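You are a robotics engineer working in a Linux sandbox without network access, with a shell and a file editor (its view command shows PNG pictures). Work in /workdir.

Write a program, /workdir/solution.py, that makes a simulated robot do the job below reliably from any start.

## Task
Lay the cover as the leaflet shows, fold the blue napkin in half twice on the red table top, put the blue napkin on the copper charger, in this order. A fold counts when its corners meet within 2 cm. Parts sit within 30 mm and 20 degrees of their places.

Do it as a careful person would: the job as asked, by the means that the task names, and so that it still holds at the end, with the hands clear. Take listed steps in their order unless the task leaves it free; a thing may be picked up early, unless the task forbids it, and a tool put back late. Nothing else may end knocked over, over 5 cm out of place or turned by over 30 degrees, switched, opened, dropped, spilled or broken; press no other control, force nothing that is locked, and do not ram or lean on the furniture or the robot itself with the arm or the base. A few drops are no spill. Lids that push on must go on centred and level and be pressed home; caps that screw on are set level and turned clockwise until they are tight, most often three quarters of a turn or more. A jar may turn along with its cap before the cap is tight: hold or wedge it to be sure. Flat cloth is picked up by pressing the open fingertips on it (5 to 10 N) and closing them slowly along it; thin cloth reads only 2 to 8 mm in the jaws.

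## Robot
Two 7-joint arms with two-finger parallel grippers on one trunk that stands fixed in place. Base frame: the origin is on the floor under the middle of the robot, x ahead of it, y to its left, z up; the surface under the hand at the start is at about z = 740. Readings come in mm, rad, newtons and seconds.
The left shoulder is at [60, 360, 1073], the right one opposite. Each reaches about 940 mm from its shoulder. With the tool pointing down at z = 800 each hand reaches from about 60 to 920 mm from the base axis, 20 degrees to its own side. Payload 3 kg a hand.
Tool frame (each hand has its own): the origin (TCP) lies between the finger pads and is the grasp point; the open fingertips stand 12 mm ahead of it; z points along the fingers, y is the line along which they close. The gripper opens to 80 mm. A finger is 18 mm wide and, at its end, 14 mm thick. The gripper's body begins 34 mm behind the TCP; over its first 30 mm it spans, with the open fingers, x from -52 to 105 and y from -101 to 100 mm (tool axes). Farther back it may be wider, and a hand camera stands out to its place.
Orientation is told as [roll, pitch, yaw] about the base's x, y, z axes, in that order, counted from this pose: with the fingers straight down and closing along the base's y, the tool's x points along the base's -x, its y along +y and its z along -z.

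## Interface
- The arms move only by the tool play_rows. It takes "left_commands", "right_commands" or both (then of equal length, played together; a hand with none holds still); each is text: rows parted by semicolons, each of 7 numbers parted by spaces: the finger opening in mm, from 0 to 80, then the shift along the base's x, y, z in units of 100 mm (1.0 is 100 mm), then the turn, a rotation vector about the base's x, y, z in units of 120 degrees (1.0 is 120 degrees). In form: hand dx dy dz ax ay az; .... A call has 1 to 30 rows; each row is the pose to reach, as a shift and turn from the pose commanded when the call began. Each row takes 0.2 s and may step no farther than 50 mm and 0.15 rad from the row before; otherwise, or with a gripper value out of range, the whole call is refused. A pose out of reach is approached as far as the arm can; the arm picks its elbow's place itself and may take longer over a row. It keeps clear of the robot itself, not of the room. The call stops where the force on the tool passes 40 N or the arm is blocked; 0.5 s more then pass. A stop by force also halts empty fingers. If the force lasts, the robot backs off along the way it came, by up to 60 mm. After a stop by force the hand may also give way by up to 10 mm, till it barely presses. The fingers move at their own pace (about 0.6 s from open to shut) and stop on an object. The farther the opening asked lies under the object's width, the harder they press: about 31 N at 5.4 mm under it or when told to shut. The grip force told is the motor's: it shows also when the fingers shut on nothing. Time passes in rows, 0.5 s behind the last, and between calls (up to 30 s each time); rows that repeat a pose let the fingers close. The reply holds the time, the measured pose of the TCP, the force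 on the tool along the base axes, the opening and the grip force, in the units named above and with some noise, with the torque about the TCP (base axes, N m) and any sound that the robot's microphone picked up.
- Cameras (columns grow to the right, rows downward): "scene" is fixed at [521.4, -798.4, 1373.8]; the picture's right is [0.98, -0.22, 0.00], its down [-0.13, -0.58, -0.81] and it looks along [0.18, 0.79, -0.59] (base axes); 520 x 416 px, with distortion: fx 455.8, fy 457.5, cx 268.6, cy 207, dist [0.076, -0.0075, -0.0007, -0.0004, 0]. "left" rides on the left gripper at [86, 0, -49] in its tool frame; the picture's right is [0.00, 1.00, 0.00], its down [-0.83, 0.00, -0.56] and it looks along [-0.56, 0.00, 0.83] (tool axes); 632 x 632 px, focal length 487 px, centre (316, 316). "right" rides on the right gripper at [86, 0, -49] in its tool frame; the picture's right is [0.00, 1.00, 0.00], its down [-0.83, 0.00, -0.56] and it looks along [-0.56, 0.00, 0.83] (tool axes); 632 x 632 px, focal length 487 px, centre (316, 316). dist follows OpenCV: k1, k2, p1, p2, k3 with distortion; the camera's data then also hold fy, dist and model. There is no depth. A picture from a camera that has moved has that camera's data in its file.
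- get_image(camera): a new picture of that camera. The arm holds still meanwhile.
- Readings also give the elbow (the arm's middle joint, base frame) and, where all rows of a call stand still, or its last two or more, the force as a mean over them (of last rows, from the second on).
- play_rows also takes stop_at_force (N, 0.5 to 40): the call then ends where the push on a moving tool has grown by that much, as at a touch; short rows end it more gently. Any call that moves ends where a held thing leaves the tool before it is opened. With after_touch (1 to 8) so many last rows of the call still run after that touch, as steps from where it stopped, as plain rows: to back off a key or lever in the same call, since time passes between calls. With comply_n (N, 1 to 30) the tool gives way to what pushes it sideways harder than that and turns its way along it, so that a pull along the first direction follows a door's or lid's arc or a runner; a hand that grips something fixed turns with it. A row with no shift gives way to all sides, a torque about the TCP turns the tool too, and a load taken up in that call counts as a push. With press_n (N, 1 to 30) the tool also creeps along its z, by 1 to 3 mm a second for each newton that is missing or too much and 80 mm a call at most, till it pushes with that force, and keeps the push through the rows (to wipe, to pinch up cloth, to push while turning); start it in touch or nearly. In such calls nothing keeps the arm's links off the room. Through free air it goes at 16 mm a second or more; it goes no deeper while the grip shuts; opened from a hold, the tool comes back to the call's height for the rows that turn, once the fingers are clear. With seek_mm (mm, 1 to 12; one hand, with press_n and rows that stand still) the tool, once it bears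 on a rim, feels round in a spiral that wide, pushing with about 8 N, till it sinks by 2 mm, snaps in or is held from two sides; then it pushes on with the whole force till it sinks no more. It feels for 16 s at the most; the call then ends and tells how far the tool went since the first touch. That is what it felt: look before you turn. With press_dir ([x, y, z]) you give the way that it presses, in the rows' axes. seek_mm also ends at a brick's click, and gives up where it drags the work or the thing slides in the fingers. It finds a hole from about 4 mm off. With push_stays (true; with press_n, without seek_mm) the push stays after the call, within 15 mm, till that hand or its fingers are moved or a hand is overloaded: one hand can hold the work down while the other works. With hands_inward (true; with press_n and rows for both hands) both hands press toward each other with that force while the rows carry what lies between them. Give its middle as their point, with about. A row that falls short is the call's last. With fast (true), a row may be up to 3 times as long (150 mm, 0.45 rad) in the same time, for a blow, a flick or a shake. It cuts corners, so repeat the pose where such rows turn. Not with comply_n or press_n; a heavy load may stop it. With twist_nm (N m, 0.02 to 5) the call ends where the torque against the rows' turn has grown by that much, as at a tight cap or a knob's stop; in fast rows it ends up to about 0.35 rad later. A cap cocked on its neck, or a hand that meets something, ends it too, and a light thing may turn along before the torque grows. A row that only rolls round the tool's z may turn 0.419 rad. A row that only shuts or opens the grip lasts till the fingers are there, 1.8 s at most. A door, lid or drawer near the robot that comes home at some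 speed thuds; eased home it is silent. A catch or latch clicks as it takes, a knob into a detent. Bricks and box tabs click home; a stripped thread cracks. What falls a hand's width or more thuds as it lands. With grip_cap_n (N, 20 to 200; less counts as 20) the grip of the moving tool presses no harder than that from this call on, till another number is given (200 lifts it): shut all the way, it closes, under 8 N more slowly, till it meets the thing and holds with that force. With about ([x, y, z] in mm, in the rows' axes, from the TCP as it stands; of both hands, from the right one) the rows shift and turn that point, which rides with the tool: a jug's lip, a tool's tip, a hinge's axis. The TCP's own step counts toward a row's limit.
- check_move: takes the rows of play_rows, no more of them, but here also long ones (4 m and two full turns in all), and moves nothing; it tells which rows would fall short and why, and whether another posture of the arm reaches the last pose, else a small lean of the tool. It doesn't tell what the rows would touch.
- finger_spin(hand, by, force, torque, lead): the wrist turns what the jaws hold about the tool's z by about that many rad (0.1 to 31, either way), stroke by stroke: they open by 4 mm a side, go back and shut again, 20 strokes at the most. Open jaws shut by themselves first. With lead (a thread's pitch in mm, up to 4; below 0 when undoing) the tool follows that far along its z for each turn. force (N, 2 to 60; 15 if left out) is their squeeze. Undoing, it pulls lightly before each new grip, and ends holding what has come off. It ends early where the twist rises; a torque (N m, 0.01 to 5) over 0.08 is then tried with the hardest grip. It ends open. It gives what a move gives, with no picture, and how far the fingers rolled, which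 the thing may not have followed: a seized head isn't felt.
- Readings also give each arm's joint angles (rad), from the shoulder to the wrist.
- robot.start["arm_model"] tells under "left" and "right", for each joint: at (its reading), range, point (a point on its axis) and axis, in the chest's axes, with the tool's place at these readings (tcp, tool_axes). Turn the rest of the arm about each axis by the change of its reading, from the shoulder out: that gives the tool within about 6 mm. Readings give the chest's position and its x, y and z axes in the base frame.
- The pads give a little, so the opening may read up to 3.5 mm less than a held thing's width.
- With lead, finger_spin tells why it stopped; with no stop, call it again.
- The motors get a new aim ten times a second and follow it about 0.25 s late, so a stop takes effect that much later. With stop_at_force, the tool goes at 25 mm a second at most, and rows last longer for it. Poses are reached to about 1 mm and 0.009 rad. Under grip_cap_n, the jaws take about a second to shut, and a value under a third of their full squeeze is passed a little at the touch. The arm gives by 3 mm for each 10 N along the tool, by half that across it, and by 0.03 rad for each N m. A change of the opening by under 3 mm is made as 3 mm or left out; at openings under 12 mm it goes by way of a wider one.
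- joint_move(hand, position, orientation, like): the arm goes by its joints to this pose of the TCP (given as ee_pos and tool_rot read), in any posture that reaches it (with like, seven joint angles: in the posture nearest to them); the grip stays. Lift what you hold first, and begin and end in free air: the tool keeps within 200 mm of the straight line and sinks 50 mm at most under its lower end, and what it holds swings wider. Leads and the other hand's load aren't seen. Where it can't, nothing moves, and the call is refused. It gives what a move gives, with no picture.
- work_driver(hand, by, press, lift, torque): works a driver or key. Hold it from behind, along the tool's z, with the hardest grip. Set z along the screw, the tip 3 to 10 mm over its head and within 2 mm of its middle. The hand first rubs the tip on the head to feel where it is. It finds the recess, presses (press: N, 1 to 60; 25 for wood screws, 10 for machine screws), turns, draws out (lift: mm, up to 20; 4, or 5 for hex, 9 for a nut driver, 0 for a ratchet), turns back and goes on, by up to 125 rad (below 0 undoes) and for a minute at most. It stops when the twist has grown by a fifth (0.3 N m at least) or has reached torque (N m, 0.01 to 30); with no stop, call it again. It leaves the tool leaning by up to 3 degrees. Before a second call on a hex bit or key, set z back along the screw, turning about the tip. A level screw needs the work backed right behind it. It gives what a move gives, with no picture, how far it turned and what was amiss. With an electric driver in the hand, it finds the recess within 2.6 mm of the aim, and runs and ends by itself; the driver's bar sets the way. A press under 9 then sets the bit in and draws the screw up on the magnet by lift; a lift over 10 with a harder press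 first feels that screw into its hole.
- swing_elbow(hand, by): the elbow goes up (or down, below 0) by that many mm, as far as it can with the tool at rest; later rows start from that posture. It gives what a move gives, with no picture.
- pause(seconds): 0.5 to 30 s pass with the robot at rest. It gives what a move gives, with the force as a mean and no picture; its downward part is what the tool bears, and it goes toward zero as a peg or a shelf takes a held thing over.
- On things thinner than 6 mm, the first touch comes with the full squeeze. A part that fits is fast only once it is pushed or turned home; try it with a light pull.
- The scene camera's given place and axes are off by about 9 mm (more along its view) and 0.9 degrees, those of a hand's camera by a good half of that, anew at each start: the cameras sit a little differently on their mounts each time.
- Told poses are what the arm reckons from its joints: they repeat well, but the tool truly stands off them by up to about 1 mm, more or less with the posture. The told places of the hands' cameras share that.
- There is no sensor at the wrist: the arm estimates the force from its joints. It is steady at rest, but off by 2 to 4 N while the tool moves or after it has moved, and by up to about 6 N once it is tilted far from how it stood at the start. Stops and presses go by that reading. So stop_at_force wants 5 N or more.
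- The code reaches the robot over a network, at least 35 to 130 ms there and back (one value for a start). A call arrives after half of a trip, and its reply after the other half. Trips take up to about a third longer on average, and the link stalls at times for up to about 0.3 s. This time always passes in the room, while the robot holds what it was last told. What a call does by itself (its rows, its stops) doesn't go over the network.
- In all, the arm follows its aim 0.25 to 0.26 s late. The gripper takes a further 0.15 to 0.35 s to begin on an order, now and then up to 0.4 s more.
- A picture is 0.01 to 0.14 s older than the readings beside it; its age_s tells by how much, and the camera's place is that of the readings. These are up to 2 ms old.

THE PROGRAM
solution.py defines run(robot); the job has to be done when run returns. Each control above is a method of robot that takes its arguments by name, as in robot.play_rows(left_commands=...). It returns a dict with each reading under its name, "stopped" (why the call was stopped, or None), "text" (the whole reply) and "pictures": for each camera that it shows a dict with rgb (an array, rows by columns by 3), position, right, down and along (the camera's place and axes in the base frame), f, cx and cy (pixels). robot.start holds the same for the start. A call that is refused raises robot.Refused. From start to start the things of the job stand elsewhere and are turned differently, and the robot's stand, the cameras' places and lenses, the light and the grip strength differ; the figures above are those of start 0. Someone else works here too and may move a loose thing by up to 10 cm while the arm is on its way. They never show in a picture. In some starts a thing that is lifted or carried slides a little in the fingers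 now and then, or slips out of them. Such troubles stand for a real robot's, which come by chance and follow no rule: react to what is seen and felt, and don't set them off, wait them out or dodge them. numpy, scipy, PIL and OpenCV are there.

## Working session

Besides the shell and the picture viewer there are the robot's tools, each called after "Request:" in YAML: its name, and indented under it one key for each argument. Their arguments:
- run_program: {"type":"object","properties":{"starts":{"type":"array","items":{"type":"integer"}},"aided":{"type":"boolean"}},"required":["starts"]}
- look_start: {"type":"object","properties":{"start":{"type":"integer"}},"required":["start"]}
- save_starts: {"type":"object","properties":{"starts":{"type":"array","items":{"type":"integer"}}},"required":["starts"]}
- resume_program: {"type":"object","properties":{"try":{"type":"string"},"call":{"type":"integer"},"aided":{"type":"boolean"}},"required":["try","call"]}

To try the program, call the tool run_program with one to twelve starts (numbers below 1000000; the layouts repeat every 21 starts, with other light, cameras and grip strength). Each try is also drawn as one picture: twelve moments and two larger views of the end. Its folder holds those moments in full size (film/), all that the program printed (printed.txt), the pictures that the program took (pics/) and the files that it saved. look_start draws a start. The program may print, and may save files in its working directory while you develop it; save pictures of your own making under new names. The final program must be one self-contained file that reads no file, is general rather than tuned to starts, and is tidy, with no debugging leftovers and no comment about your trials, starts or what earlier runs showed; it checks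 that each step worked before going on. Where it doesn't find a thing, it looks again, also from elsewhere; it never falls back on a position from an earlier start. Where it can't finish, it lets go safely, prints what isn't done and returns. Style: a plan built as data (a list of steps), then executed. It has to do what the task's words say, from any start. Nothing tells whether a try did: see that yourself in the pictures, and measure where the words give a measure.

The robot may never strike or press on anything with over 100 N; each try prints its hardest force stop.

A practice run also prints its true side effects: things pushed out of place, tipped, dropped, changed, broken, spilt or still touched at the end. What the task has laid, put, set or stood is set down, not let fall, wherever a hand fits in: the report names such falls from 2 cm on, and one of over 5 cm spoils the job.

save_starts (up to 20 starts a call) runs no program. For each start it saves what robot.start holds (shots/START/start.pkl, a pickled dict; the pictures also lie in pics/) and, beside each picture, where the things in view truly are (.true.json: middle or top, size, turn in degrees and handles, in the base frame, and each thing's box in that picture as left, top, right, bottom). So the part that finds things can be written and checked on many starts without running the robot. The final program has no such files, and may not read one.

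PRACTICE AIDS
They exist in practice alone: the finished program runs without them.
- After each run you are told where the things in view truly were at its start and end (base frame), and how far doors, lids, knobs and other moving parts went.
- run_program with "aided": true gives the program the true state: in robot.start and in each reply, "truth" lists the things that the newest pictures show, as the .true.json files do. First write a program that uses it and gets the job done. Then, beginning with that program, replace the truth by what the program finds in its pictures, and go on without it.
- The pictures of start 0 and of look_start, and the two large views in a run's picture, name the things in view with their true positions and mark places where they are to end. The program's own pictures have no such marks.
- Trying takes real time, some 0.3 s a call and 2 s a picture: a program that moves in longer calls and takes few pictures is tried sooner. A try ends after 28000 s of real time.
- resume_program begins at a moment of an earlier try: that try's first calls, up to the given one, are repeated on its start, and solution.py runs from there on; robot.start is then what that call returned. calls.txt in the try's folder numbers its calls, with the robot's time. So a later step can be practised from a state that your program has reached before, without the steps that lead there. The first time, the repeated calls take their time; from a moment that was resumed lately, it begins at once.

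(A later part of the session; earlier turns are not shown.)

```bash
cd /workdir; cat dev/p5_cell.py dev/p6_cover.py
```

```text
# ---------------------------------------------------------------- looking and getting about

TRAVEL_Z = 880.0
REST = {hand: pose((430, 430 * SIDE[hand]), 1050) for hand in HANDS}
# Views of the charger: distance, yaw against the arm's direction, offset of the point looked at.
RIM_VIEWS = ((380, 35, 0), (470, 0, 0), (200, 0, 130), (380, -30, 0), (340, -70, 0), (220, -60, 130))
# Views along the table's edge: the hand, and how far left of the charger it stands.
EDGE_VIEWS = (("right", -130), ("left", 560))
# Points to look at, ahead of and left of the charger.
OVERVIEW = ((110, 500), (110, 260), (130, 20), (130, -220))
SEARCH = [(ahead, left) for ahead in (220, 60, -100) for left in range(-360, 760, 180)]


class Workplace:
    """The arms, their cameras and what they have shown of the table."""

    def __init__(self, robot):
        self.arms, self.table = Arms(robot), Table()
        self.mounts = {hand: NO_MOUNT_ERROR for hand in HANDS}

    def view(self, hand):
        return View(self.arms.picture(hand), self.mounts[hand])

    def go(self, hand, *poses, **options):
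        stopped = self.arms.move(hand, *poses, **options)
        if stopped:
            raise Trouble("the %s hand did not get there (%s)" % (hand, stopped))

    def way_to(self, hand, p):
        """Poses that take the empty hand to p over everything on the table."""
        here, p = self.arms.aim[hand], unwound(hand, p)
        ends = [at_height(q, max(q[2], TRAVEL_Z)) for q in (here, p)]
        if self.table.edge is not None:
            heights, points = self.table.heights(8.0), hand_points(80.0)
            if path_headroom(heights, points, drawn_in(hand, ends)) < 10:
                inside = [q - [max(0.0, q[0] - self.table.charger[0] - 30), 0, -40, 0, 0, 0] for q in ends]
                ends = [ends[0], *inside, ends[1]]
        return drawn_in(hand, [here, *ends, p])[1:] or [p]

    def travel(self, hand, p, opening=80.0):
        self.rest(OTHER[hand])
        self.go(hand, *self.way_to(hand, p), opening=opening)

    def rest(self, *hands):
        for hand in hands:
            if not self.arms.arrived(hand, REST[hand], 10.0):
                self.go(hand, *self.way_to(hand, REST[hand]))

    def withdraw(self):
        """Both hands go to rest, the one that is farther out first."""
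        self.rest(*sorted(HANDS, key=lambda hand: -self.arms.aim[hand][0]))

    def vantage(self, hand, target, distance, yaw, pitches):
        """A safe pose within reach from which the hand's camera looks at the target, or None."""
        heights = None if self.table.edge is None else self.table.heights(15.0)
        for pitch in pitches:
            p = unwound(hand, viewpoint(target, distance, yaw, pitch))
            room = math.inf if heights is None else headroom(heights, carried(hand_points(80.0), p))
            if stretch(hand, p) < ARM_REACH - 8 and reachable(hand, p) and room > 20 and p[2] > TABLE_Z + 90:
                return p
        return None

    def look_at(self, xy, distance, hand=None, swing=0.0, pitches=(15, 0, -12, -22)):
        """A view of that point of the table, by the nearer hand unless one is named."""
        for h in [hand] if hand else sorted(HANDS, key=lambda h: length(xy - shoulder(h)[:2])):
            yaw = swing + 0.6 * bearing(xy - shoulder(h)[:2])
            p = self.vantage(h, with_z(xy, TABLE_Z), distance, yaw, pitches)
            if p is not None:
                self.travel(h, p)
                return self.view(h)
        return None

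    def take_stock(self, view):
        """Enters all that a view shows; returns the names of the parts found in it."""
        self.table.note(view)
        found = set()
        for name in PARTS:
            spot = find_part(view, name)
            if spot is not None:
                self.table.spots[name] = spot
                found.add(name)
            elif name in self.table.spots and not still_there(view, name, self.table.spots[name]):
                del self.table.spots[name]
        return found

    def find_charger(self):
        searches = [lambda h=h: self.view(h) for h in HANDS[::-1]]
        searches += [lambda y=y: self.look_at(np.array([650.0, y]), 480) for y in (-150, 150, -400, 400)]
        for search in searches:
            view = search()
            found = view and find_charger(view)
            if found:
                return found[0]
        raise Trouble("the charger is not to be seen")

    def calibrate(self, hand, centre):
        """Finds how this hand's camera sits on its mount; returns the charger's middle and the views."""
        outward, views = bearing(centre - shoulder(hand)[:2]), []
        for distance, swing, offset in RIM_VIEWS:
            yaw = outward + SIDE[hand] * swing
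            p = self.vantage(hand, with_z(centre - offset * heading(yaw), CHARGER_RIM_Z), distance, yaw,
                             (15, 0, -12, -22) if distance > 400 else (0, -12, -22))
            if p is not None:
                self.travel(hand, p)
                views.append(self.view(hand))
                found = None if offset else find_charger(views[-1])
                centre = found[0] if found else centre
        for _ in range(2):
            sightings = [(view, rim_pixels(view, centre)) for view in views]
            sightings = [(view, rim) for view, rim in sightings if len(rim) >= 25]
            if len(sightings) < 3:
                raise Trouble("too few views of the charger's rim")
            mount, centre, misfit = fit_mount(sightings, centre)
            views = [view.remount(mount) for view in views]
        if misfit > 1.5:
            raise Trouble("the views of the charger's rim disagree")
        self.mounts[hand] = mount
        return centre, views

    def find_edge(self):
        views = []
        for hand, left in EDGE_VIEWS:
            self.travel(hand, pose(self.table.charger + (-130, left), 980, -90 * SIDE[hand]))
            views.append(self.view(hand))
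            self.table.note(views[-1])
        if not self.table.find_edge(views):
            raise Trouble("the table's edge is not to be seen")

    def survey(self):
        centre, centres = self.find_charger(), []
        for hand in HANDS[::-1]:
            centre, views = self.calibrate(hand, centre)
            centres.append(centre)
            for view in views:
                self.table.note(view)
        self.table.charger = np.mean(centres, axis=0)
        for point in OVERVIEW:
            view = self.look_at(self.table.from_charger(*point), 480)
            if view:
                self.take_stock(view)
        self.find_edge()
        for name in PARTS:
            if name not in self.table.spots:
                self.search(name, self.hint())

    def search(self, name, near):
        """Looks the table over for a part, beginning near that point."""
        points = sorted((self.table.from_charger(*point) for point in SEARCH), key=lambda xy: length(xy - near))
        for xy in [near] + points:
            view = self.look_at(xy, 380)
            if view and name in self.take_stock(view):
                return
        raise Trouble("the %s is not to be seen" % name)

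    def hint(self):
        """The middle of a small patch of the top that is neither bare nor accounted for."""
        table = self.table
        odd = table.seen & ~table.bare & (table.heights(10.0) <= 0) & table.on_top(table.points, 20)
        labels, count = ndimage.label(morph(odd, cv2.MORPH_OPEN, 5))
        if count == 0:
            return table.charger
        return table.points[labels == np.argmax(np.bincount(labels.ravel())[1:]) + 1].mean(axis=0)


# ---------------------------------------------------------------- laying the cover

# The leaflet's steps in their order: each part's place ahead of and left of the charger's middle.
COVER = {"fork": (-20, 184), "spoon": (-20, -189), "glass": (149, -140),
         "favour box": (159, 129), "tea light": (194, 0)}
PLACE_WITHIN, TURN_WITHIN = 11.0, 7.0
HOVER = 65.0


class Cover:
    """Brings the loose parts to their places round the charger."""

    def __init__(self, place):
        self.place, self.arms, self.table = place, place.arms, place.table

    def goals(self):
        return {name: Spot(self.table.from_charger(*at), self.table.ahead) for name, at in COVER.items()}

    def in_place(self, name, slack=1.0):
        spot, goal, symmetry = self.table.spots[name], self.goals()[name], PARTS[name].symmetry
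        turn = abs(wrap(spot.yaw - goal.yaw, symmetry)) if symmetry else 0.0
        return length(spot.xy - goal.xy) <= slack * PLACE_WITHIN and turn <= slack * TURN_WITHIN

    def inspect(self, name, hand=None, near=None):
        """Looks closely at a part, and for it if it is not where it was."""
        near = self.table.spots[name].xy if near is None and name in self.table.spots else near
        if near is None:
            near = self.place.hint()
        for distance, swing in ((310, 0), (350, 50), (350, -50)):
            view = self.place.look_at(near, distance, hand, swing, pitches=(10, 0, 20, -12, -22))
            if view and name in self.place.take_stock(view):
                if length(self.table.spots[name].xy - near) < 40:
                    return
                near = self.table.spots[name].xy
        self.place.search(name, near)

    def lay(self, name):
        later = list(COVER)[list(COVER).index(name) + 1:]
        for missing in [n for n in COVER if n not in self.table.spots and (n == name or n in later)]:
            self.inspect(missing)
        looked, moves = None, 0
        for _ in range(30):
            if name not in self.table.spots:
                self.inspect(name)
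            if self.in_place(name, slack=1.0 if moves < 5 else 2.0):
                return
            mover, transfer = Planner(self.table).next_move(name, self.goals(), later)
            near = self.table.spots[mover].xy
            if looked == (mover, transfer.hand):
                moves += 1
                near = (self.pull if isinstance(transfer, Pull) else self.transfer)(mover, transfer)
            self.inspect(mover, transfer.hand, near)
            looked = mover, transfer.hand
        raise Trouble("the %s does not stay in its place" % name)

    def check(self):
        """Looks at the laid cover, and lays again what has left its place."""
        view = self.place.look_at(self.table.from_charger(70, 0), 500, pitches=(15, 22, 0, -12))
        found = self.place.take_stock(view) if view else set()
        for name in COVER:
            if name not in found or not self.in_place(name, slack=1.5):
                self.inspect(name)
            if not self.in_place(name, slack=1.8):
                self.lay(name)

    def release(self):
        """Sets down whatever part is held, where it is."""
        for hand in HANDS:
            if self.arms.opening[hand] == 0 and self.arms.width(hand) > 2.0:
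                self.set_down(hand, at_height(self.arms.aim[hand], TOUCH_Z))
                self.arms.grip(hand, min(80.0, self.arms.width(hand) + 14))
                self.arms.move(hand, raised(self.arms.aim[hand], HOVER), step=25.0)

    def pull(self, name, pull):
        """Draws cutlery nearer; returns where it is to be looked for afterwards."""
        hand, start = pull.hand, self.table.spots[name]
        self.place.travel(hand, raised(pull.start, HOVER), PULL_OPENING)
        if not still_there(self.place.view(hand), name, start):
            return start.xy
        self.arms.move(hand, pull.start, step=5.0, stop_at_force=7.0)
        if self.arms.measured(hand)[2] < pull.start[2] + 3.0:
            self.arms.move(hand, at_height(pull.end, self.arms.aim[hand][2]), step=5.0, stop_at_force=20.0)
        self.arms.move(hand, raised(self.arms.aim[hand], HOVER), step=25.0)
        return self.arms.aim[hand][:2]

    def transfer(self, name, transfer):
        """One pick and place; returns where the part is to be looked for afterwards."""
        hand, start = transfer.hand, self.table.spots[name]
        way = self.carrying_way(name, transfer)
        self.place.travel(hand, raised(transfer.pick.pose, HOVER), transfer.pick.opening)
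        if not still_there(self.place.view(hand), name, start):
            return start.xy
        try:
            self.pick(hand, name, transfer.pick.pose)
            self.place.go(hand, way[0], step=20.0)
            self.check_hold(hand, name)
            self.place.go(hand, *way[1:])
            self.check_hold(hand, name)
            self.set_down(hand, transfer.place.pose)
            self.table.spots[name] = transfer.goal
        except Trouble as trouble:
            print("moving the %s: %s" % (name, trouble))
            if self.holds(hand, name):
                self.set_down(hand, at_height(self.arms.aim[hand], transfer.place.pose[2]))
        self.arms.grip(hand, min(80.0, max(transfer.place.opening, self.arms.width(hand))))
        here = self.arms.aim[hand]
        self.arms.move(hand, at_height(here, max(here[2], PARTS[name].grip_z + HOVER)), step=25.0)
        return here[:2]

    def holds(self, hand, name):
        return self.arms.opening[hand] == 0 and self.arms.width(hand) > 0.4 * PARTS[name].width

    def check_hold(self, hand, name):
        if not self.holds(hand, name):
            raise Trouble("it is not in the fingers")

    def pick(self, hand, name, p):
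        self.arms.move(hand, p, step=5.0, stop_at_force=7.0)
        if self.arms.measured(hand)[2] > p[2] + 3.0:
            raise Trouble("the fingers met something on the way down")
        self.arms.grip(hand, 0.0)
        self.check_hold(hand, name)

    def set_down(self, hand, p):
        """Lowers the held part till the table takes it."""
        for force in (6.0, 9.0):
            self.arms.move(hand, raised(p, -2.0), step=5.0, stop_at_force=force)
            if self.arms.measured(hand)[2] < p[2] + 3.0:
                return

    def carrying_way(self, name, transfer):
        """The lowest path on which the hand and its load clear everything."""
        hand, pick, place = transfer.hand, transfer.pick.pose, transfer.place.pose
        foot = with_z(placed(dense(PARTS[name].outline), self.table.spots[name]), TABLE_Z)
        load = (foot - pick[:3]) @ tool_axes(pick)
        points = np.vstack([hand_points(PARTS[name].width), load])
        heights = self.table.heights(8.0, without=(name,), cloth_height=55.0)
        for lift in (28, 42, 56, 70, 85, 110, 150):
            ends = raised(pick, lift), raised(place, lift)
            middle = (ends[0] + ends[1]) / 2
            for back in (0, 40, -40, 90):
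                way = drawn_in(hand, [ends[0], middle - [back, 0, 0, 0, 0, 0], ends[1]])
                if self.table.on_top(middle[:2] - [back, 0], 50) and path_headroom(heights, points, way) > 10:
                    return way
        return drawn_in(hand, [raised(pick, 120), raised(place, 120)])
```

```bash
cd /workdir; cat dev/p7_cloth.py dev/p9_job.py dev/full.py dev/spy.py; cat dev/e15.py dev/e16.py
```

```text
# ---------------------------------------------------------------- seeing the napkin
# From here on, points are in the table's frame: mm in from its near edge, mm left of the charger's middle.

NAPKIN = 333.0
HALF = NAPKIN / 2
CLOTH_Z = TABLE_Z + 3.0
Corner = namedtuple("Corner", "at inward angle legs shading")
# The box round an outline: its corners (near left, near right, far right, far left), how far the
# cloth falls short of each, and the share of the box that it fills.
Sheet = namedtuple("Sheet", "corners depth width turn missing fill")


def framed(points, turn):
    """Points in a frame that is turned by that many degrees."""
    return np.asarray(points) @ np.array([heading(turn), heading(turn + 90)]).T


class Shape:
    """The napkin's outline as one view shows it."""

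    def __init__(self, view, table, z=CLOTH_Z):
        self.table, self.chart = table, Chart(view, z)
        cloth, blueness = self.chart.mask(cloth_mask(view)), self.chart.draw(view.green + view.blue)
        if cloth.any():
            cloth &= blueness > 0.45 * np.percentile(blueness[cloth], 75)
        self.mask = morph(morph(cloth, cv2.MORPH_CLOSE, 5), cv2.MORPH_OPEN, 3)
        outlines = blobs(self.mask, 2500)
        if not outlines:
            raise Trouble("the napkin is not to be seen")
        self.area = cv2.contourArea(outlines[0])
        points = table.local(ndimage.gaussian_filter1d(self.chart.place(outlines[0]), 1.0, axis=0, mode="wrap"))
        if cv2.contourArea(points.astype(np.float32), oriented=True) > 0:
            points = points[::-1]
        closed = np.vstack([points, points[:1]])
        run = np.concatenate([[0], np.cumsum(np.linalg.norm(np.diff(closed, axis=0), axis=1))])
        # A point to the mm, clockwise from above; the real ones are not at the border of the view.
        self.outline = np.stack([np.interp(np.arange(0, run[-1], 1.0), run, c) for c in closed.T], axis=1)
        self.real = self.value(morph(self.chart.seen, cv2.MORPH_ERODE, 9), self.outline) > 0.5
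        self.middle = (self.outline.min(axis=0) + self.outline.max(axis=0)) / 2

    def value(self, image, points):
        return self.chart.value(image, self.table.base(points))

    def distance(self, point):
        return np.linalg.norm(self.outline - point, axis=1).min()

    def leg(self, start, way):
        """The straight run of the outline that leaves a point: its length, a point on it, its direction."""
        best = None
        for count in (16, 22, 30, 40, 55, 75):
            run = (start + way * np.arange(count)) % len(self.outline)
            points = self.outline[run[4:]]
            middle = points.mean(axis=0)
            along, across = np.linalg.svd(points - middle, full_matrices=False)[2]
            if not self.real[run].all() or np.abs((points - middle) @ across).max() > 1.3:
                break
            best = count, middle, along * np.sign(along @ (points[-1] - points[0]))
        return best

    def corners(self):
        """Points where two straight runs of the outline meet at roughly a right angle, clockwise."""
        ahead, behind = (np.roll(self.outline, k, axis=0) - self.outline for k in (-14, 14))
        sharp = (ahead * behind).sum(axis=1) / np.linalg.norm(ahead, axis=1) / np.linalg.norm(behind, axis=1)
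        peaks = (sharp == ndimage.maximum_filter1d(sharp, 21, mode="wrap")) & (sharp > -0.62)
        light, found = np.log(self.chart.draw(self.chart.view.light) + 4), []
        for i in np.flatnonzero(peaks):
            legs = [self.leg(i, way) for way in (1, -1)]
            if not all(legs):
                continue
            (_, a, u), (_, b, v) = legs
            angle = wrap(bearing(u) - bearing(v))
            if not 62 < angle < 115:
                continue
            at = a + u * np.linalg.solve(np.stack([u, -v], axis=1), b - a)[0]
            inside = np.array([at + s * u + t * v for s in range(4, 30, 2) for t in range(4, 34 - s, 2)])
            if length(at - self.outline[i]) < 6 and self.value(self.mask, inside).mean() > 0.9:
                found.append(Corner(at, bearing(u + v), angle, sorted(leg[0] for leg in legs),
                                    float(self.value(light, inside).std())))
        return found

    def sheet(self):
        turn = wrap(cv2.minAreaRect(self.outline.astype(np.float32))[2], 90)
        points, corners, missing = framed(self.outline, turn), [], []
        for signs in ((-1, 1), (-1, -1), (1, -1), (1, 1)):
            out = points * signs
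            near = out[np.linalg.norm(out - out[out.sum(axis=1).argmax()], axis=1) < 45]
            corners.append(near.max(axis=0) * signs)
            missing.append(np.linalg.norm(near - near.max(axis=0), axis=1).min())
        corners = np.array(corners)
        depth, width = (corners[2:, 0] - corners[1::-1, 0]).mean(), (corners[::3, 1] - corners[1:3, 1]).mean()
        return Sheet(framed(corners, -turn), depth, width, turn, missing, self.area / max(depth * width, 1.0))

    def end_corner(self, expected, ahead, outward):
        """A corner near that point, of an end from which the napkin runs in one direction, with its side
        facing the other. The side is read where it lies on the table."""
        axes = np.array([heading(ahead), heading(outward)])
        points = (self.outline[self.real] - expected) @ axes.T
        points = points[(np.abs(points) < (80, 45)).all(axis=1)]
        if len(points) > 60:
            end = np.percentile(points[points[:, 1] > points[:, 1].max() - 40, 0], 8)
            station = max(end + 17, 15 - expected[0]) if axes[0, 0] > 0.7 else end + 17
            flank = points[np.abs(points[:, 0] - station) < 12, 1]
            rim = points[np.abs(points[:, 1] - flank.max(initial=-math.inf) + 20) < 10, 0]
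            if len(flank) > 15 and len(rim) > 15:
                return expected + np.array([np.percentile(rim, 25), np.percentile(flank, 75)]) @ axes
        raise Trouble("the napkin's corner is not where it should be")


def is_clean(corner):
    """Whether a corner lies flat and open enough to be pinched."""
    return corner.legs[0] >= 30 and corner.legs[1] >= 40 and abs(corner.angle - 90) < 17 and corner.shading < 0.07


def has_size(sheet, depth, width):
    """Whether the napkin lies as a whole rectangle of that size. Layers that miss each other make it larger."""
    return (-16 < sheet.depth - depth < 14 and -16 < sheet.width - width < 14
            and max(sheet.missing) < 17 and 0.92 < sheet.fill < 1.06)


def lies_open(sheet):
    """Whether the napkin can be lifted by its near edge. A wave or a turned far corner hangs itself out."""
    return (NAPKIN - 50 < sheet.depth < NAPKIN + 14 and abs(length(sheet.corners[0] - sheet.corners[1]) - NAPKIN) < 16
            and max(sheet.missing[:2]) < 12 and 0.85 < sheet.fill < 1.15)


# ---------------------------------------------------------------- the job

# Each action checks its own result. After a trouble, release frees the hands and the step is tried again;
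# if what earlier steps did is undone, the plan goes back to the step named by redo.
Step = namedtuple("Step", "what action release attempts redo", defaults=[None])


def make_plan(place):
    cover, napkin, spread = Cover(place), Napkin(place), "spread the napkin"
    return [
        Step("look the table over", place.survey, cover.release, 3),
        *(Step("lay the " + name, functools.partial(cover.lay, name), cover.release, 4) for name in COVER),
        Step(spread, napkin.spread, napkin.release, 12),
        Step("check the cover before folding", cover.check, cover.release, 3),
        Step("fold the napkin in half", napkin.first_fold, napkin.release, 6, spread),
        Step("fold it in half again", napkin.second_fold, napkin.release, 6, spread),
        Step("turn its open side to the edge", napkin.turn_round, napkin.release, 4, spread),
        Step("put the napkin on the charger", napkin.serve, napkin.release, 5, spread),
        Step("check the cover at the end", cover.check, cover.release, 3),
        Step("take the hands away", place.withdraw, cover.release, 3),
    ]


def attempt(robot, what, action):
    """Runs an action; returns the trouble that it met, or None."""
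    try:
        action()
    except (Trouble, robot.Refused) as trouble:
        print("%s: %s" % (what, trouble))
        return trouble
    return None


def execute(robot, plan):
    """Returns the steps that are not done."""
    index, failures = 0, Counter()
    while index < len(plan):
        step = plan[index]
        trouble = attempt(robot, step.what, step.action)
        if trouble is None:
            index += 1
            continue
        attempt(robot, "let go", step.release)
        failures[step.what] += 1
        if isinstance(trouble, Undone) and step.redo:
            index = [earlier.what for earlier in plan].index(step.redo)
        if failures[step.what] >= step.attempts:
            break
    return plan[index:]


def run(robot):
    place = Workplace(robot)
    undone = execute(robot, make_plan(place))
    if undone:
        attempt(robot, "take the hands away", place.withdraw)
        print("Not done: " + "; ".join(step.what for step in undone[:-1] or undone))
    else:
        print("The cover is laid, and the napkin lies folded on the charger.")


class Counting:
    def __init__(self, robot):
        self._r, self.n, self.start, self.Refused = robot, 0, robot.start, robot.Refused
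    def __getattr__(self, name):
        f = getattr(self._r, name)
        def g(**k):
            self.n += 1
            return f(**k)
        return g
def dump(w, n, name):
    pickle.dump((vars(w.table) | {'spots': {k: tuple(s) for k, s in w.table.spots.items()}}, w.mounts, n.middle, n.hands.empty, n.open_side), open(name, 'wb'))
def load(w, n, name):
    d, w.mounts, n.middle, n.hands.empty, n.open_side = pickle.load(open(name, 'rb'))
    vars(w.table).update(d); w.table.spots = {k: Spot(*s) for k, s in w.table.spots.items()}
def spy_cover(w, c):
    def tr(name, t):
        a = w.table.spots[name]; way = c.carrying_way(name, t)
        print('  %.0f %s %s c%d %s->%s lift %d' % (w.arms.reply['clock'], name, t.hand, t.cost, I([*a.xy, a.yaw]), I([*t.goal.xy, t.goal.yaw]), way[0][2] - t.pick.pose[2]), flush=True)
    wrapm(c, 'transfer', before=tr)
    wrapm(c, 'pull', before=lambda name, t: print('  %.0f pull' % w.arms.reply['clock'], name, w.table.spots[name], I(t.start), I(t.end)))
def spied(robot, state=None, first=0, last=None, once=False, echo=False):
    aided = 'truth' in robot.start
    robot = Counting(robot)
    w = Workplace(robot)
    plan = make_plan(w)
    n, c = plan[6].action.__self__, plan[7].action.__self__
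    if state: load(w, n, state)
    spy(w, n, aided); spy_cover(w, c)
    log = []
    def wrapped(i, step):
        def f():
            name = 's_%d.pkl' % robot.n
            dump(w, n, name)
            print('== %d %s  call %d T %.0f' % (i, step.what, robot.n, w.arms.reply['clock']), flush=True)
            try: step.action()
            except (Trouble, robot.Refused) as e:
                log.append('%d@%.0f %s' % (i, w.arms.reply['clock'], str(e)[:70])); raise
            if aided and i in (8, 9, 10, 11):
                t = truth_of(w)
                if t:
                    k = np.array(t['own_corners']); D = np.linalg.norm(k[:, None] - k, axis=2)
                    log.append('F%d %s' % (i - 7, I(np.sort(D, axis=1)[:, 1].max()) if i == 8 else I(D.max())))
        return step._replace(action=f)
    steps = [wrapped(i, s) for i, s in enumerate(plan)]
    if first: steps = [s._replace(action=(lambda s=s, done=[]: s.action() if done else done.append(1))) if i < first else s for i, s in enumerate(steps)]
    if once: steps = [s._replace(attempts=1) if i >= 6 else s for i, s in enumerate(steps)]
    import traceback, sys, io
    out = open('log.txt', 'w'); so = sys.stdout; sys.stdout = out
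    try:
        undone = execute(robot, steps[:last])
    except Exception:
        traceback.print_exc(file=out); undone = ['crash']; log.append(traceback.format_exc()[-400:])
    sys.stdout = so; out.close()
    if echo: print(open('log.txt').read()[-1750:])
    print('UNDONE' if undone else 'DONE', log)


import os, pickle
np.set_printoptions(precision=0, suppress=True, linewidth=200)
def truth_of(w, cams=('scene', 'left', 'right')):
    for cam in cams:
        for t in w.arms.robot.get_image(camera=cam).get('truth', []):
            if t['name'] == 'blue napkin': return t
def nap(w, tag=''):
    t = truth_of(w)
    if t is None: return print('   ', tag, 'no truth')
    c = np.array(t['own_corners']); l = np.hstack([w.table.local(c[:, :2]), c[:, 2:] - 740])
    D = [[length(a - b) for a in c] for b in c]
    print('    T %.0f' % w.arms.reply['clock'], tag, np.rint(l).astype(int).tolist(), 'open', t['lies_open'], 'top', int(t['top_z'] - 740), 'sides', [int(D[i][i - 1]) for i in range(4)], 'max', int(np.max(D)), flush=True)
def wrapm(obj, name, before=None, after=None):
    f = getattr(obj, name)
    def g(*a, **k):
        if before: before(*a, **k)
        r = f(*a, **k)
        if after: after(r, *a, **k)
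        return r
    setattr(obj, name, g)
def I(a): return np.rint(np.asarray(a, float)).astype(int).tolist()
def spy(w, n, aided=True):
    g = w.arms
    def stop(s, paths, *a, **o):
        if s and 'stop_at_force' not in o:
            print('   STOP', g.reply['clock'], s, [l[:160] for l in g.reply['text'].split('\n') if 'reach' in l or 'clear' in l or 'short' in l], {h: (I(g.measured(h)), I(p[-1]), I(g.reply[h + '_elbow'])) for h, p in paths.items()}, flush=True)
    wrapm(g, 'play', after=stop)
    T = (lambda tag: nap(w, tag)) if aided else (lambda tag: None)
    def looked(sh, *a, **k):
        s = sh.sheet(); print('  look %.0f' % g.reply['clock'], I(s.corners), 'size %.0f %.0f turn %.0f miss %s fill %.2f' % (*s[1:4], I(s[4]), s[5]), flush=True); T('')
    wrapm(n, 'look', after=looked)
    wrapm(n, 'corners_near', after=lambda r, h, *a: print('  corners', h, [(I(c.at), int(c.inward), int(c.angle), c.legs, round(c.shading, 2)) for c in r], flush=True))
    wrapm(n.hands, 'pinch', after=lambda r, h, *a: print('  pinch', h, r, g.width(h), n.hands.empty[h], flush=True))
    wrapm(n.hands, 'tauten', after=lambda r: (print('  taut %.0f' % r, I(n.hands.points())), T('')))
    def sc(c): print('  scoop', I(c)); T('before')
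    wrapm(n.hands, 'scoop', before=sc, after=lambda r, c: print('   widths', [g.width(h) for h in HANDS], flush=True))
    wrapm(n.hands, 'let_go', before=lambda *a: (print('  let go', I(n.hands.points()), [g.width(h) for h in HANDS]), T('held')))
    wrapm(n.hands, 'open_wide', before=lambda *a: (print('  open', I(n.hands.points()), [g.width(h) for h in HANDS], [I(g.aim[h][3:]) for h in HANDS]), T('held')))
    wrapm(n, 'free_corners', after=lambda *a: T('free'))
    nc = Shape.end_corner
    def near(self, e, *a):
        r = nc(self, e, *a); print('    end', I(r), 'expected', I(e), flush=True); return r
    Shape.end_corner = near
LAID = {13: '015_start13', 15: '015_start15', 17: '015_start17'}
START = int(os.getcwd().split('start')[-1]) if 'start' in os.getcwd() else 0
RUN = int(os.getcwd().split('/')[-1].split('_')[0]) if os.getcwd().split('/')[-1][:1].isdigit() else 0
def resumed(robot, fresh=False):
    w = Workplace(robot)
    d, w.mounts = pickle.load(open('/workdir/runs/%s/laid.pkl' % LAID[START], 'rb'))
    vars(w.table).update(d); w.table.spots = {n: Spot(*s) for n, s in w.table.spots.items()}
    w.table.cloth[:] = False
    if fresh: w.find_edge(); print('edge', w.table.edge, w.table.ahead, w.table.charger)
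    else: w.table.edge, w.table.ahead = 450 - w.table.charger[0], 0.0
    n = Napkin(w); spy(w, n)
    return w, n


def run(robot):
    spied(robot, once=True)


def run(robot):
    call = {0: 248, 2: 243, 3: 242, 4: 249, 7: 249}[START]
    spied(robot, '/workdir/runs/060_start%d/s_%d.pkl' % (START, call), 9, 11, once=True, echo=True)
```

```bash
cd /workdir; cat dev/p8_napkin.py
```

```text
# ---------------------------------------------------------------- two hands at the cloth

LANE = 226.0            # the napkin is worked on left of this line, clear of the cover
SCOOP_LEAN, SPLAY = 30.0, 14.0
FIRM = 1.15             # the jaws read at least this much on a pinch that will hold
# Pinches of a hem: opening, distance from the hem, distance from the other edge.
PINCHES = ((30, 24, 14), (40, 30, 20), (30, 24, 18), (36, 28, 14))


def abreast(middle, gap, across=90.0):
    """Points for the left and the right hand on a line of that heading."""
    return np.asarray(middle, float) + np.outer((0.5, -0.5), gap * heading(across))


class Hands:
    """Ways to move, take and let go of cloth. Poses are told by where the shut fingertips are."""

    def __init__(self, place):
        self.place, self.arms, self.table = place, place.arms, place.table
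        self.empty = {}

    def tip(self, hand, at, z, yaw, lean=0.0, opening=0.0, splay=0.0):
        """With an opening, it is the lower finger whose tip is there. The hand tilts toward its camera by the
        splay, and otherwise only near the end of its reach."""
        poses = []
        for pitch in sorted(range(-24, 31, 2), key=lambda pitch: abs(pitch + splay)):
            p = unwound(hand, pose(self.table.base(at), z, yaw + self.table.ahead, pitch, SIDE[hand] * lean))
            p[:3] += tool_axes(p) @ (0.0, SIDE[hand] * opening / 2, -TIP)
            poses.append(p)
        return min(poses, key=lambda p: max(stretch(hand, p), ARM_REACH - 2))

    def pair(self, points, z, lean=0.0, opening=0.0):
        """Both hands on the line through two points, cameras outward; with a lean they point ahead of it.
        Hands that are close together are splayed, to keep the wrists apart."""
        across, splay = bearing(points[0] - points[1]), SPLAY * (length(points[0] - points[1]) < HALF)
        return {hand: self.tip(hand, at, z, across + turn, lean, opening, splay)
                for hand, at, turn in zip(HANDS, points, (180, 0))}

    def where(self, hand):
        return self.table.local(carried(np.array([0.0, 0.0, TIP]), self.arms.aim[hand])[:2])

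    def points(self):
        return np.array([self.where(hand) for hand in HANDS])

    def shifted(self, shift, dz, hands=HANDS):
        move = np.array([*(self.table.base(shift) - self.table.base((0, 0))), dz, 0, 0, 0])
        return {hand: self.arms.aim[hand] + move for hand in hands}

    def go(self, *goals, step=30.0, opening=None, **options):
        paths = self.arms.paths(*goals, step=step)
        stopped = self.arms.play(paths, None if opening is None else dict.fromkeys(paths, opening), **options)
        if stopped:
            raise Trouble("the hands did not get there (%s)" % stopped)

    def stay(self, hands, openings, **options):
        self.arms.play({hand: [self.arms.aim[hand]] * len(openings) for hand in hands},
                       dict.fromkeys(hands, openings), **options)

    def gather(self, points, z, opening):
        """Brings the empty hands side by side over two points."""
        goal = self.pair(points, z)
        if not all(self.arms.arrived(hand, goal[hand], 100.0) for hand in HANDS):
            wide = abreast(points.mean(axis=0) + (0, 40), max(length(points[0] - points[1]) + 80, 320),
                           bearing(points[0] - points[1]))
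            self.go({hand: at_height(self.arms.aim[hand], max(self.arms.aim[hand][2], TRAVEL_Z)) for hand in HANDS},
                    self.pair(wide, max(z, TRAVEL_Z)), step=45.0, opening=opening)
        self.go(goal, opening=opening)

    def zero(self):
        """Notes what the jaws read when they shut on nothing."""
        if not self.empty:
            self.stay(HANDS, [0.0] * 3)
            self.empty = {hand: self.arms.width(hand) for hand in HANDS}

    def holds(self, hand, thickness=0.55):
        return self.arms.opening[hand] == 0 and self.arms.width(hand) > self.empty.get(hand, 0.5) + thickness

    def check_hold(self, hands=HANDS):
        for hand in hands:
            if not self.holds(hand):
                raise Trouble("the napkin is not in the %s hand" % hand)

    def carry(self, *goals, step=25.0):
        self.go(*goals, step=step)
        self.check_hold(goals[-1])

    def drag(self, start, *goals):
        """Presses shut fingertips on the cloth and draws it along."""
        self.go(start, step=20.0, opening=0.0)
        self.stay(start, [0.0] * 3, press_n=6.0)
        self.go(*({h: at_height(p, self.arms.aim[h][2]) for h, p in goal.items()} for goal in goals),
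                step=10.0, press_n=6.0)
        self.go(self.shifted((0, 0), 50, start))

    def pinch(self, hand, at, yaw, opening):
        """Gathers the cloth between two fingertips and lifts it a little; returns whether it came."""
        p = self.tip(hand, at, TABLE_Z + 5, yaw)
        self.place.go(hand, *self.place.way_to(hand, raised(p, 45)), opening=opening)
        self.arms.move(hand, p, step=20.0)
        self.stay([hand], [opening] * 4, press_n=7.0)
        self.stay([hand], [*np.arange(opening - 10, 10, -10), 0.0], press_n=7.0)
        if not self.holds(hand, FIRM):
            self.stay([hand], [opening] * 3)
        self.go(self.shifted((0, 0), 45, [hand]))
        return self.holds(hand)

    def tauten(self):
        """Moves the hands apart till the held edge pulls at them, and eases it again; returns their distance."""
        points = self.points()
        across = heading(bearing(points[0] - points[1]))

        def widen(mm):
            self.arms.play({hand: [self.shifted(SIDE[hand] * mm / 2 * across, 0)[hand]] * 3 for hand in HANDS})
            return (self.arms.force("right") - self.arms.force("left"))[:2] @ across / 2

        widen(-10)
        slack = widen(4)
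        for _ in range(16):
            if widen(4) > slack + 3.5:
                widen(-6)
                self.check_hold()
                return length(np.subtract(*self.points()))
        raise Trouble("the napkin's edge does not come taut")

    def scoop(self, points):
        """Takes an end that overhangs the table by its faces, at two points of its rim:
        the lower fingers rise under it and stay there."""
        if points[:, 0].max() > -12:
            raise Trouble("the napkin's end does not stand out over the table's edge")
        splay = SPLAY * (length(points[0] - points[1]) < HALF)

        def stance(inward, up, opening=80.0):
            return {hand: self.tip(hand, (min(end + inward, -4 if up < 0 else -2), side), TABLE_Z + up,
                                   -90 * SIDE[hand], SCOOP_LEAN, opening, splay)
                    for hand, (end, side) in zip(HANDS, points)}

        self.go(stance(-2, 35), opening=80.0)
        self.go(*(stance(*at) for at in ((-4, -10), (-2, -26), (6, -26), (6, -12), (8, -2), (40, 8))),
                step=8.0, stop_at_force=15.0)
        openings = [*np.arange(74.0, 11, -6), 0.0]
        closing = [stance(40, 8, max(opening, 4.0)) for opening in openings]
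        self.arms.play({hand: [goal[hand] for goal in closing] for hand in HANDS}, dict.fromkeys(HANDS, openings))
        self.check_hold()

    def let_go(self, away, hands=HANDS):
        """Opens and leaves in that direction, which lays the held end flat."""
        self.stay(hands, [22.0] * 2)
        self.go(self.shifted(30 * heading(away), 25, hands), self.shifted(30 * heading(away), 90, hands), step=12.0)

    def open_wide(self, hands=HANDS):
        """Opens, so that the held end falls flat between the fingers, and rises."""
        self.go(self.shifted((0, 0), 0, hands), opening=20.0)
        self.go(self.shifted((0, 0), 4, hands), opening=64.0)
        self.go(self.shifted((0, 0), 90, hands), step=12.0)

    def put_down(self):
        """Lays whatever cloth is held on the free part of the table."""
        hands = [hand for hand in HANDS if self.holds(hand)]
        if hands:
            here = np.mean([self.where(hand) for hand in hands], axis=0)
            height = min(self.arms.aim[hand][2] for hand in hands)
            high = max(0.0, 950 - height)
            stops = (((0, 0), high), ((130, LANE + 170) - here, high), ((230, LANE + 170) - here, 780 - height))
            for goal in [self.shifted(shift, dz, hands) for shift, dz in stops]:
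                self.arms.play(self.arms.paths(goal, step=25.0))
            self.let_go(0, hands)


# ---------------------------------------------------------------- spreading, folding and serving the napkin

OVERHANG = 21.0         # so far an end stands out over the table's edge to be taken by its faces
LANDING = 3.0           # it comes to lie this much farther beyond the fingertips than it reached into the jaws


class Undone(Trouble):
    """The napkin does not lie as the step before left it."""


class Napkin:
    def __init__(self, place):
        self.place, self.arms, self.table = place, place.arms, place.table
        self.hands = Hands(place)
        self.middle = np.array([130.0, LANE + HALF])
        self.open_side = None       # the way in which four loose edges of the folded napkin face

    def release(self):
        self.hands.put_down()

    def shape(self, hand, z=CLOTH_Z):
        return Shape(self.place.view(hand), self.table, z)

    def look(self, hand="left", z=CLOTH_Z):
        """The whole napkin, looked for all over the table if it is not where it was."""
        elsewhere = sorted((self.table.local(self.table.from_charger(*point)) for point in SEARCH),
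                           key=lambda at: length(at - self.middle))
        for at in [self.middle, *elsewhere]:
            for distance in (500, 540, 600):
                view = self.place.look_at(self.table.base(at + (45, 0)), distance, hand, pitches=(22, 12, 0, -12))
                hand = hand if view else None
                try:
                    shape = view and Shape(view, self.table, z)
                except Trouble:
                    break
                if shape:
                    at = self.middle = shape.middle
                    if shape.real.all():
                        self.table.note_cloth(shape.outline)
                        return shape
        raise Trouble("the napkin is not to be seen")

    def expect(self, depth, width):
        sheet = self.look().sheet()
        if not has_size(sheet, depth, width):
            raise Undone("the napkin measures %.0f by %.0f mm, not %.0f by %.0f" % (sheet.depth, sheet.width, depth, width))
        return sheet

    def expect_open(self):
        shape = self.look()
        sheet = shape.sheet()
        if not lies_open(sheet):
            raise Undone("the napkin does not lie open")
        return sheet

    def corners_near(self, hand, at, yaw):
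        """A close view's corners, the one nearest that point first."""
        target = with_z(self.table.base(at), CLOTH_Z)
        views = (unwound(hand, viewpoint(target, 230, yaw + self.table.ahead, pitch)) for pitch in (10, 0, -12, -22))
        p = next((p for p in views if reachable(hand, p)), None)
        if p is None:
            return []
        self.place.go(hand, *self.place.way_to(hand, p), opening=80.0)
        return sorted(self.shape(hand).corners(), key=lambda corner: length(corner.at - at))

    def take_corner(self, hand, corner):
        """Pinches up the hem that runs from a corner toward the other hand's corner."""
        for opening, from_hem, from_side in PINCHES:
            seen = self.corners_near(hand, corner.at, corner.inward + 30 * SIDE[hand])
            if not seen or length(seen[0].at - corner.at) > 40:
                break
            corner = seen[0]
            hem, side = corner.inward + 45 * SIDE[hand], corner.inward - 45 * SIDE[hand]
            if self.hands.pinch(hand, corner.at + from_hem * heading(side) + from_side * heading(hem), hem, opening):
                return
        raise Trouble("the %s hand did not get the napkin's corner" % hand)

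    def draw_out(self, corner, other):
        """Pulls a corner that peeps from the heap into the open, away from the other one."""
        outward = bearing(0.7 * heading(bearing(corner.at - other.at)) - heading(corner.inward))
        start, end = corner.at + 13 * heading(corner.inward), corner.at + 95 * heading(outward)
        p = self.hands.tip("left", start, TABLE_Z + 4, corner.inward)
        self.place.travel("left", raised(p, 45), 0.0)
        self.hands.drag({"left": p}, {"left": self.hands.tip("left", end, TABLE_Z, outward + 180)})
        return Corner(end + 12 * heading(outward), outward + 180, *corner[2:])

    def take_corners(self):
        self.hands.zero()
        shape = self.look()
        corners = self.corners_near("left", shape.middle + (60, -50), 200)
        clean = [c for c in corners if is_clean(c)]
        if not clean:
            raise Trouble("no corner of the napkin lies open")
        second = clean[0]
        first = min((c for c in corners if c is not second and 10 < wrap(c.inward - second.inward) < 135),
                    key=lambda c: length(c.at - second.at), default=None)
        if first is None:
            raise Trouble("no second corner of the napkin shows")
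        if not is_clean(first):
            first = self.draw_out(first, second)
        self.take_corner("left", first)
        self.hands.carry({"left": self.hands.tip("left", second.at + (65, 215), TABLE_Z + 48, 250)})
        self.take_corner("right", second)

    def spread(self):
        """Hangs the napkin from two corners and draws it up over the table's edge, which smooths it."""
        hands, gap = self.hands, NAPKIN - 70

        def stance(depth, z, lean=0.0):
            return hands.pair(abreast((depth, LANE + HALF), gap), z, lean)

        self.take_corners()
        hands.carry(hands.shifted((0, 0), 70), stance(100, 1065))
        gap = hands.tauten() - 14
        hands.carry(stance(-40, 1065), stance(-40, 890), stance(20, 820), stance(160, 808))
        hands.carry(stance(287, 808, 28), stance(305, 779, 28), step=18.0)
        hands.let_go(0)
        self.middle = np.array([10 + HALF, LANE + HALF])
        self.expect_open()

    def near_corners(self, expected):
        """A close look at the near end's corners, from over them."""
        self.hands.gather(abreast(expected.mean(axis=0) + (5, 0), length(expected[0] - expected[1]) - 30),
                          TABLE_Z + 130, 80.0)
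        return np.array([self.shape(hand).end_corner(at, 0, 90 * SIDE[hand]) for hand, at in zip(HANDS, expected)])

    def drag_out(self, sheet):
        """Draws the open napkin's near end over the table's edge; returns its corners."""
        corners, hands = sheet.corners[:2], self.hands
        for _ in range(4):
            shifts = np.outer(2 - OVERHANG - corners[:, 0], (1, 0))
            start = corners + np.outer((-22, 22), heading(90 + sheet.turn)) + 48 * heading(sheet.turn)
            hands.gather(start, TABLE_Z + 50, 0.0)
            hands.drag(hands.pair(start, TABLE_Z + 5), hands.pair(start + shifts, TABLE_Z))
            corners = self.near_corners(corners + shifts)
            if (np.abs(corners[:, 0] + OVERHANG) < 7).all():
                return corners
        raise Trouble("the napkin's end does not follow the fingers")

    def push_out(self, sheet):
        """Pushes the twice folded napkin's near side over the table's edge; returns its corners."""
        hands, corners = self.hands, sheet.corners[:2]
        behind, side = sheet.corners[2:].mean(axis=0)
        stop = sheet.depth + 2 - OVERHANG
        for _ in range(3):
            p = hands.tip("left", (behind + 24, side), TABLE_Z + 1, 0)
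            self.place.travel("left", raised(p, 50), 80.0)
            hands.go({"left": p}, step=15.0)
            hands.go({"left": hands.tip("left", (stop, side), TABLE_Z + 1, 0)}, step=5.0)
            hands.go(hands.shifted((12, 0), 0, ["left"]), hands.shifted((12, 0), 90, ["left"]))
            corners = self.near_corners(corners * (0, 1) - (OVERHANG, 0))
            short = corners[:, 0].max() + OVERHANG
            if short < 4:
                break
            behind, stop = stop + 5, max(stop - short, HALF - 36)
        return corners

    def lift_end(self, corners, insets, *rise):
        """Takes an overhanging end near its corners and lifts it; returns how far it reaches into each hand."""
        hands = self.hands
        hands.scoop(corners - np.outer(np.multiply(insets, (1, -1)), (0, 1)))
        line = hands.points() * (0, 1)
        hands.carry(*(hands.pair(line + (depth, 0), height, lean) for depth, height, lean in rise), step=20.0)
        return -corners[:, 0]

    def free_corners(self, end, ahead, across, width):
        """The corners of the end that lies on the table while the hands hold up the other."""
        shapes = [self.shape(hand) for hand in HANDS]
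        free = np.array([shape.end_corner(at, ahead, across + turn)
                         for shape, at, turn in zip(shapes, abreast(end, width, across), (0, 180))])
        if abs(length(free[0] - free[1]) - width) > 22 or max(s.distance(at) for s, at in zip(shapes, free)) > 12:
            raise Trouble("the napkin's free end does not lie flat")
        return free

    def fold_over(self, free, ahead, gap, held, path, aside=0.0):
        """Lays the held end on the free one. The path tells distances from that end, heights and leans."""
        hands, forward = self.hands, heading(ahead)
        goal = free + np.outer(held, forward)
        end, across = free.mean(axis=0), bearing(goal[0] - goal[1])
        way, start = np.sign(wrap(across - ahead)), end + aside * heading(across)
        hands.carry(*(hands.pair(abreast(start + distance * forward, gap, across), TABLE_Z + up, way * lean)
                      for distance, up, lean in path), step=12.0)
        self.middle = end + HALF / 2 * forward

    def first_fold(self):
        """Lifts the napkin by one edge, lays its lower half crosswise, with one side over the table's edge,
        and the upper half back on it."""
        hands, lane = self.hands, max(LANE + 30, self.table.local((0, 90))[1])
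        depth, high = HALF - OVERHANG, TABLE_Z + NAPKIN + 8
        held = self.lift_end(self.drag_out(self.expect_open()), (28, 28), (15, 790, 20), (25, 860, 6), (80, high, 0))
        gap, hang = hands.tauten(), NAPKIN - held.mean()
        hands.carry(*(hands.pair(abreast((depth, lane + left), gap, across), high)
                      for left, across in ((80, 60), (30, 30), (-35, 0))))
        hands.carry(*(hands.pair(abreast((depth, lane + left), gap, 0), TABLE_Z + hang + up, -lean) for left, up, lean in
                      ((-35, 18, 0), (-30, -5, 3), (30, -25, 10), (112, -56, 12), (100, -73, 0))), step=15.0)
        free = self.free_corners((depth, lane), 90, 0, NAPKIN)
        self.fold_over(free, 90, gap, held, ((172, hang - 143, 15), (177, hang - 184, 15), (held.mean() + LANDING, 19, 28)))
        hands.let_go(-90)
        self.expect(NAPKIN, HALF)

    def second_fold(self):
        """Draws the napkin toward the table's edge by its near end, and lays that end on the far one."""
        hands, insets = self.hands, (25, 17)
        corners = self.near_corners(self.expect(NAPKIN, HALF).corners[:2])
        held = self.lift_end(corners, insets, (5, 790, 20), (5, 850, 6), (-20, 915, 0))
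        line, back, far = hands.points() * (0, 1), -20.0, HALF + 14
        for _ in range(3):
            hands.carry(hands.pair(line + (30, 0), 905, 15), step=15.0)
            free = self.free_corners((far + 10, line[:, 1].mean()), 180, 90, HALF)
            if free[:, 0].mean() < far + 8:
                break
            back -= free[:, 0].mean() - far
            hands.carry(hands.pair(line + (back, 0), 915, 0), step=15.0)
        self.fold_over(free, 180, length(line[0] - line[1]), held,
                       ((140, 135, 5), (70, 75, 12), (held.mean() + LANDING + 3, 19, 15)), (insets[1] - insets[0]) / 2)
        hands.open_wide()
        self.open_side = -90.0
        self.expect(HALF, HALF)

    def turn_round(self):
        """Turns the folded napkin between the open fingers till its open side faces the table's edge."""
        hands = self.hands
        for _ in range(3):
            sheet = self.expect(HALF, HALF)
            self.open_side += wrap(sheet.turn - self.open_side, 90)
            if abs(wrap(self.open_side - 180)) < 15:
                return
            middle, across = sheet.corners.mean(axis=0), wrap(self.open_side + 180)
            span = sheet.width if abs(across - 90) < 45 else sheet.depth
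            goal = np.array([HALF / 2 + 22, max(middle[1], LANE + 110)])

            def cage(share, room, z):
                turn = across - share * (across + 4)
                points = abreast(middle + share * (goal - middle), span + 18 + 2 * room, turn) + abreast((0, 0), 30, turn - 90)
                return {hand: hands.tip(hand, at, z, turn + half) for hand, at, half in zip(HANDS, points, (180, 0))}

            hands.gather(abreast(middle, span + 45, across), TABLE_Z + 70, 80.0)
            hands.go(cage(0, 13, TABLE_Z + 40), cage(0, 13, TABLE_Z + 1), step=12.0)
            hands.go(*(cage(share, 2, TABLE_Z + 1) for share in np.linspace(0, 1, 25)), step=8.0)
            self.open_side, self.middle = 180.0, goal
            hands.go(cage(1, 12, TABLE_Z + 1), cage(1, 12, TABLE_Z + 90), step=15.0)
            hands.go(hands.pair(abreast(goal, 280, 45), TRAVEL_Z), hands.pair(abreast(goal, 300), TRAVEL_Z), step=45.0)
        raise Trouble("the folded napkin does not turn with the fingers")

    def serve(self):
        """Takes all four layers by the open side, and draws the napkin into the middle of the charger."""
        hands, insets = self.hands, (24, 17)
        held = self.lift_end(self.push_out(self.expect(HALF, HALF)), insets, (15, 790, 20), (25, 860, 6), (80, 935, 0))
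        middle = self.table.local(self.table.charger)
        line = abreast(middle + (0, (insets[1] - insets[0]) / 2), length(np.subtract(*hands.points())))
        hands.carry(hands.pair(line + (-30, 100), 935, 30), hands.pair(line + (88, 0), 935, 40))
        hands.carry(*(hands.pair(line + (ahead, 0), CHARGER_WELL_Z + up, lean) for ahead, up, lean in
                      ((88, 148, 40), (48, 130, 36), (-7, 80, 31), (-42, 35, 27), (-54, 19, 24))), step=12.0)
        hands.open_wide()
        self.middle = middle
        sheet = self.look("right", CHARGER_WELL_Z + 6).sheet()
        if not has_size(sheet, HALF, HALF) or length(sheet.corners.mean(axis=0) - middle) > 25:
            raise Undone("the napkin does not lie folded in the middle of the charger")
```

```bash
cd /workdir; cat tmp/col.py; cat tmp/ed.py; cat mk.sh; ls runs | tail -30; ls shots | head -70 | tr '\n' ' '; ls dev; cat runs/063_start15/log.txt | head -60
```

```text
import sys,glob,json,pickle
exec(''.join(open('/workdir/dev/'+f).read() for f in ('p1_motion.py','p2_view.py','p3_parts.py')))
np.set_printoptions(precision=2,suppress=True,linewidth=200)
S={}
for d in sorted(glob.glob('shots/*')):
    st=pickle.load(open(d+'/start.pkl','rb'))
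    T={t['name']:t for c in ('scene','left','right') for t in json.load(open(f'{d}/pics/000_{c}.true.json'))['things']}
    for h in HANDS:
        v=View(st['pictures'][h])
        tab=~v.off_table()
        g0,b0,l0=[np.median(a[tab]) for a in (v.green,v.blue,v.light)]
        S.setdefault('table',[]).append([g0,b0,0,0,l0])
        def add(name,pts,z):
            px=v.project(with_z(np.array(pts,float),z))
            if not v.clear(px,10).all(): return
            g,b,l=[np.median(v.sample(a,px)) for a in (v.green,v.blue,v.light)]
            S.setdefault(name,[]).append([g,b,g-g0,b-b0,l/l0])
        def P(n): 
            t=T[n]; return np.array(t['centre'])[:2]
        def Y(n):
            t=T[n]; return [t[k] for k in t if 'turn' in k or 'yaw' in k][0]
        if 'gold tea light' in T: add('light',circle(P('gold tea light'),6),769.5)
        if 'blue shot glass' in T: add('glass',circle(P('blue shot glass'),6),804)
        if 'pink favour box' in T: add('box',placed(square(12),Spot(P('pink favour box'),Y('pink favour box'))),780)
        if 'dessert spoon' in T: add('bowl',circle(placed([60,0],Spot(P('dessert spoon'),Y('dessert spoon'))),7),745)
        add('charger',circle(P('copper charger'),50)[::3],745)
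        add('napkin',circle(P('blue napkin'),40),760)
for k,a in S.items():
    a=np.array(a); print(k,len(a)); print(np.percentile(a,[0,5,50,95,100],axis=0).T)
print()
for k,a in S.items():
    if k=='table': continue
    a=np.array(a); g0=a[:,0]-a[:,2]; b0=a[:,1]-a[:,3]
    out=[]
    for y in (a[:,0],a[:,1]):
        X=np.c_[g0+.59,b0+.05,np.ones(len(a))]; c=np.linalg.lstsq(X,y,rcond=None)[0]; out.append('%s sd %.3f -> %.3f'%(c,y.std(),(y-X@c).std()))
    print(k,*out)
import cv2
from PIL import Image
for f,p in (('runs/063_start6/pics/197_right',(318,342)),('runs/063_start6/pics/172_left',(315,335)),('runs/063_start6/pics/176_right',(322,332))):
    j=json.load(open(f+'.json')); j['rgb']=np.array(Image.open(f+'.png'))[...,:3]; v=View(j); tab=~v.off_table()
    print([round(float(np.median(a[tab])),2) for a in (v.green,v.blue,v.light)],[round(float(np.median(a[p[1]-12:p[1]+12,p[0]-12:p[0]+12])),2) for a in (v.green,v.blue,v.light)], match_pattern(v,'tea light'))
def sub(f,a,b):
    f='/workdir/dev/'+f
    s=open(f).read(); assert s.count(a)==1,(f,a,s.count(a)); open(f,'w').write(s.replace(a,b))
def between(f,a,b,new):
    f='/workdir/dev/'+f
    s=open(f).read(); i=s.index(a); j=s.index(b,i+1) if b else len(s); open(f,'w').write(s[:i]+new+s[j:])
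#!/bin/sh
cd /workdir/dev && cat "$@" > ../solution.py && python3 -m py_compile ../solution.py && wc -l ../solution.py
048_start13
049_start13
050_start13
051_start13
052_start13
053_start13
054_start13
055_start13
056_start13
057_start13
058_start13
059_start13
060_start0
060_start1
060_start14
060_start2
060_start3
060_start4
060_start5
060_start7
061_start0
062_start7
063_start10
063_start12
063_start15
063_start16
063_start17
063_start6
063_start8
063_start9
0 1 10 1001 1002 1003 1004 1005 1006 1008 1009 1010 1011 1012 1013 1014 1015 1016 1017 1018 1019 1020 1021 11 12 13 14 15 16 17 18 19 2 2016 2017 2018 2019 2020 2021 2022 2023 2024 2025 2026 2027 2028 2029 2030 2031 2032 2033 2034 2035 3 4 5 6 7 8 9 aid.py
base.py
data.py
e1.py
e10.py
e11.py
e12.py
e13.py
e14.py
e15.py
e16.py
e2.py
e3.py
e4.py
e5.py
e6.py
e7.py
e8.py
e9.py
full.py
h.py
mont.py
p1_motion.py
p2_view.py
p3_parts.py
p4_table.py
p5_cell.py
p6_cover.py
p7_cloth.py
p7_old.py
p8_napkin.py
p9_job.py
spy.py
== 0 look the table over  call 0 T 0
== 1 lay the fork  call 43 T 62
  64 fork left c61 [823, 269, -93]->[631, 113, 0] lift 85
== 2 lay the spoon  call 56 T 88
  93 spoon left c261 [903, 374, -90]->[610, 160, 0] lift 70
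  128 spoon right c103 [613, 156, 1]->[631, -260, 0] lift 56
lay the spoon: the spoon is not to be seen
== 2 lay the spoon  call 134 T 213
lay the spoon: the spoon is not to be seen
== 2 lay the spoon  call 196 T 306
lay the spoon: the spoon is not to be seen
== 2 lay the spoon  call 258 T 403
lay the spoon: the spoon is not to be seen
```

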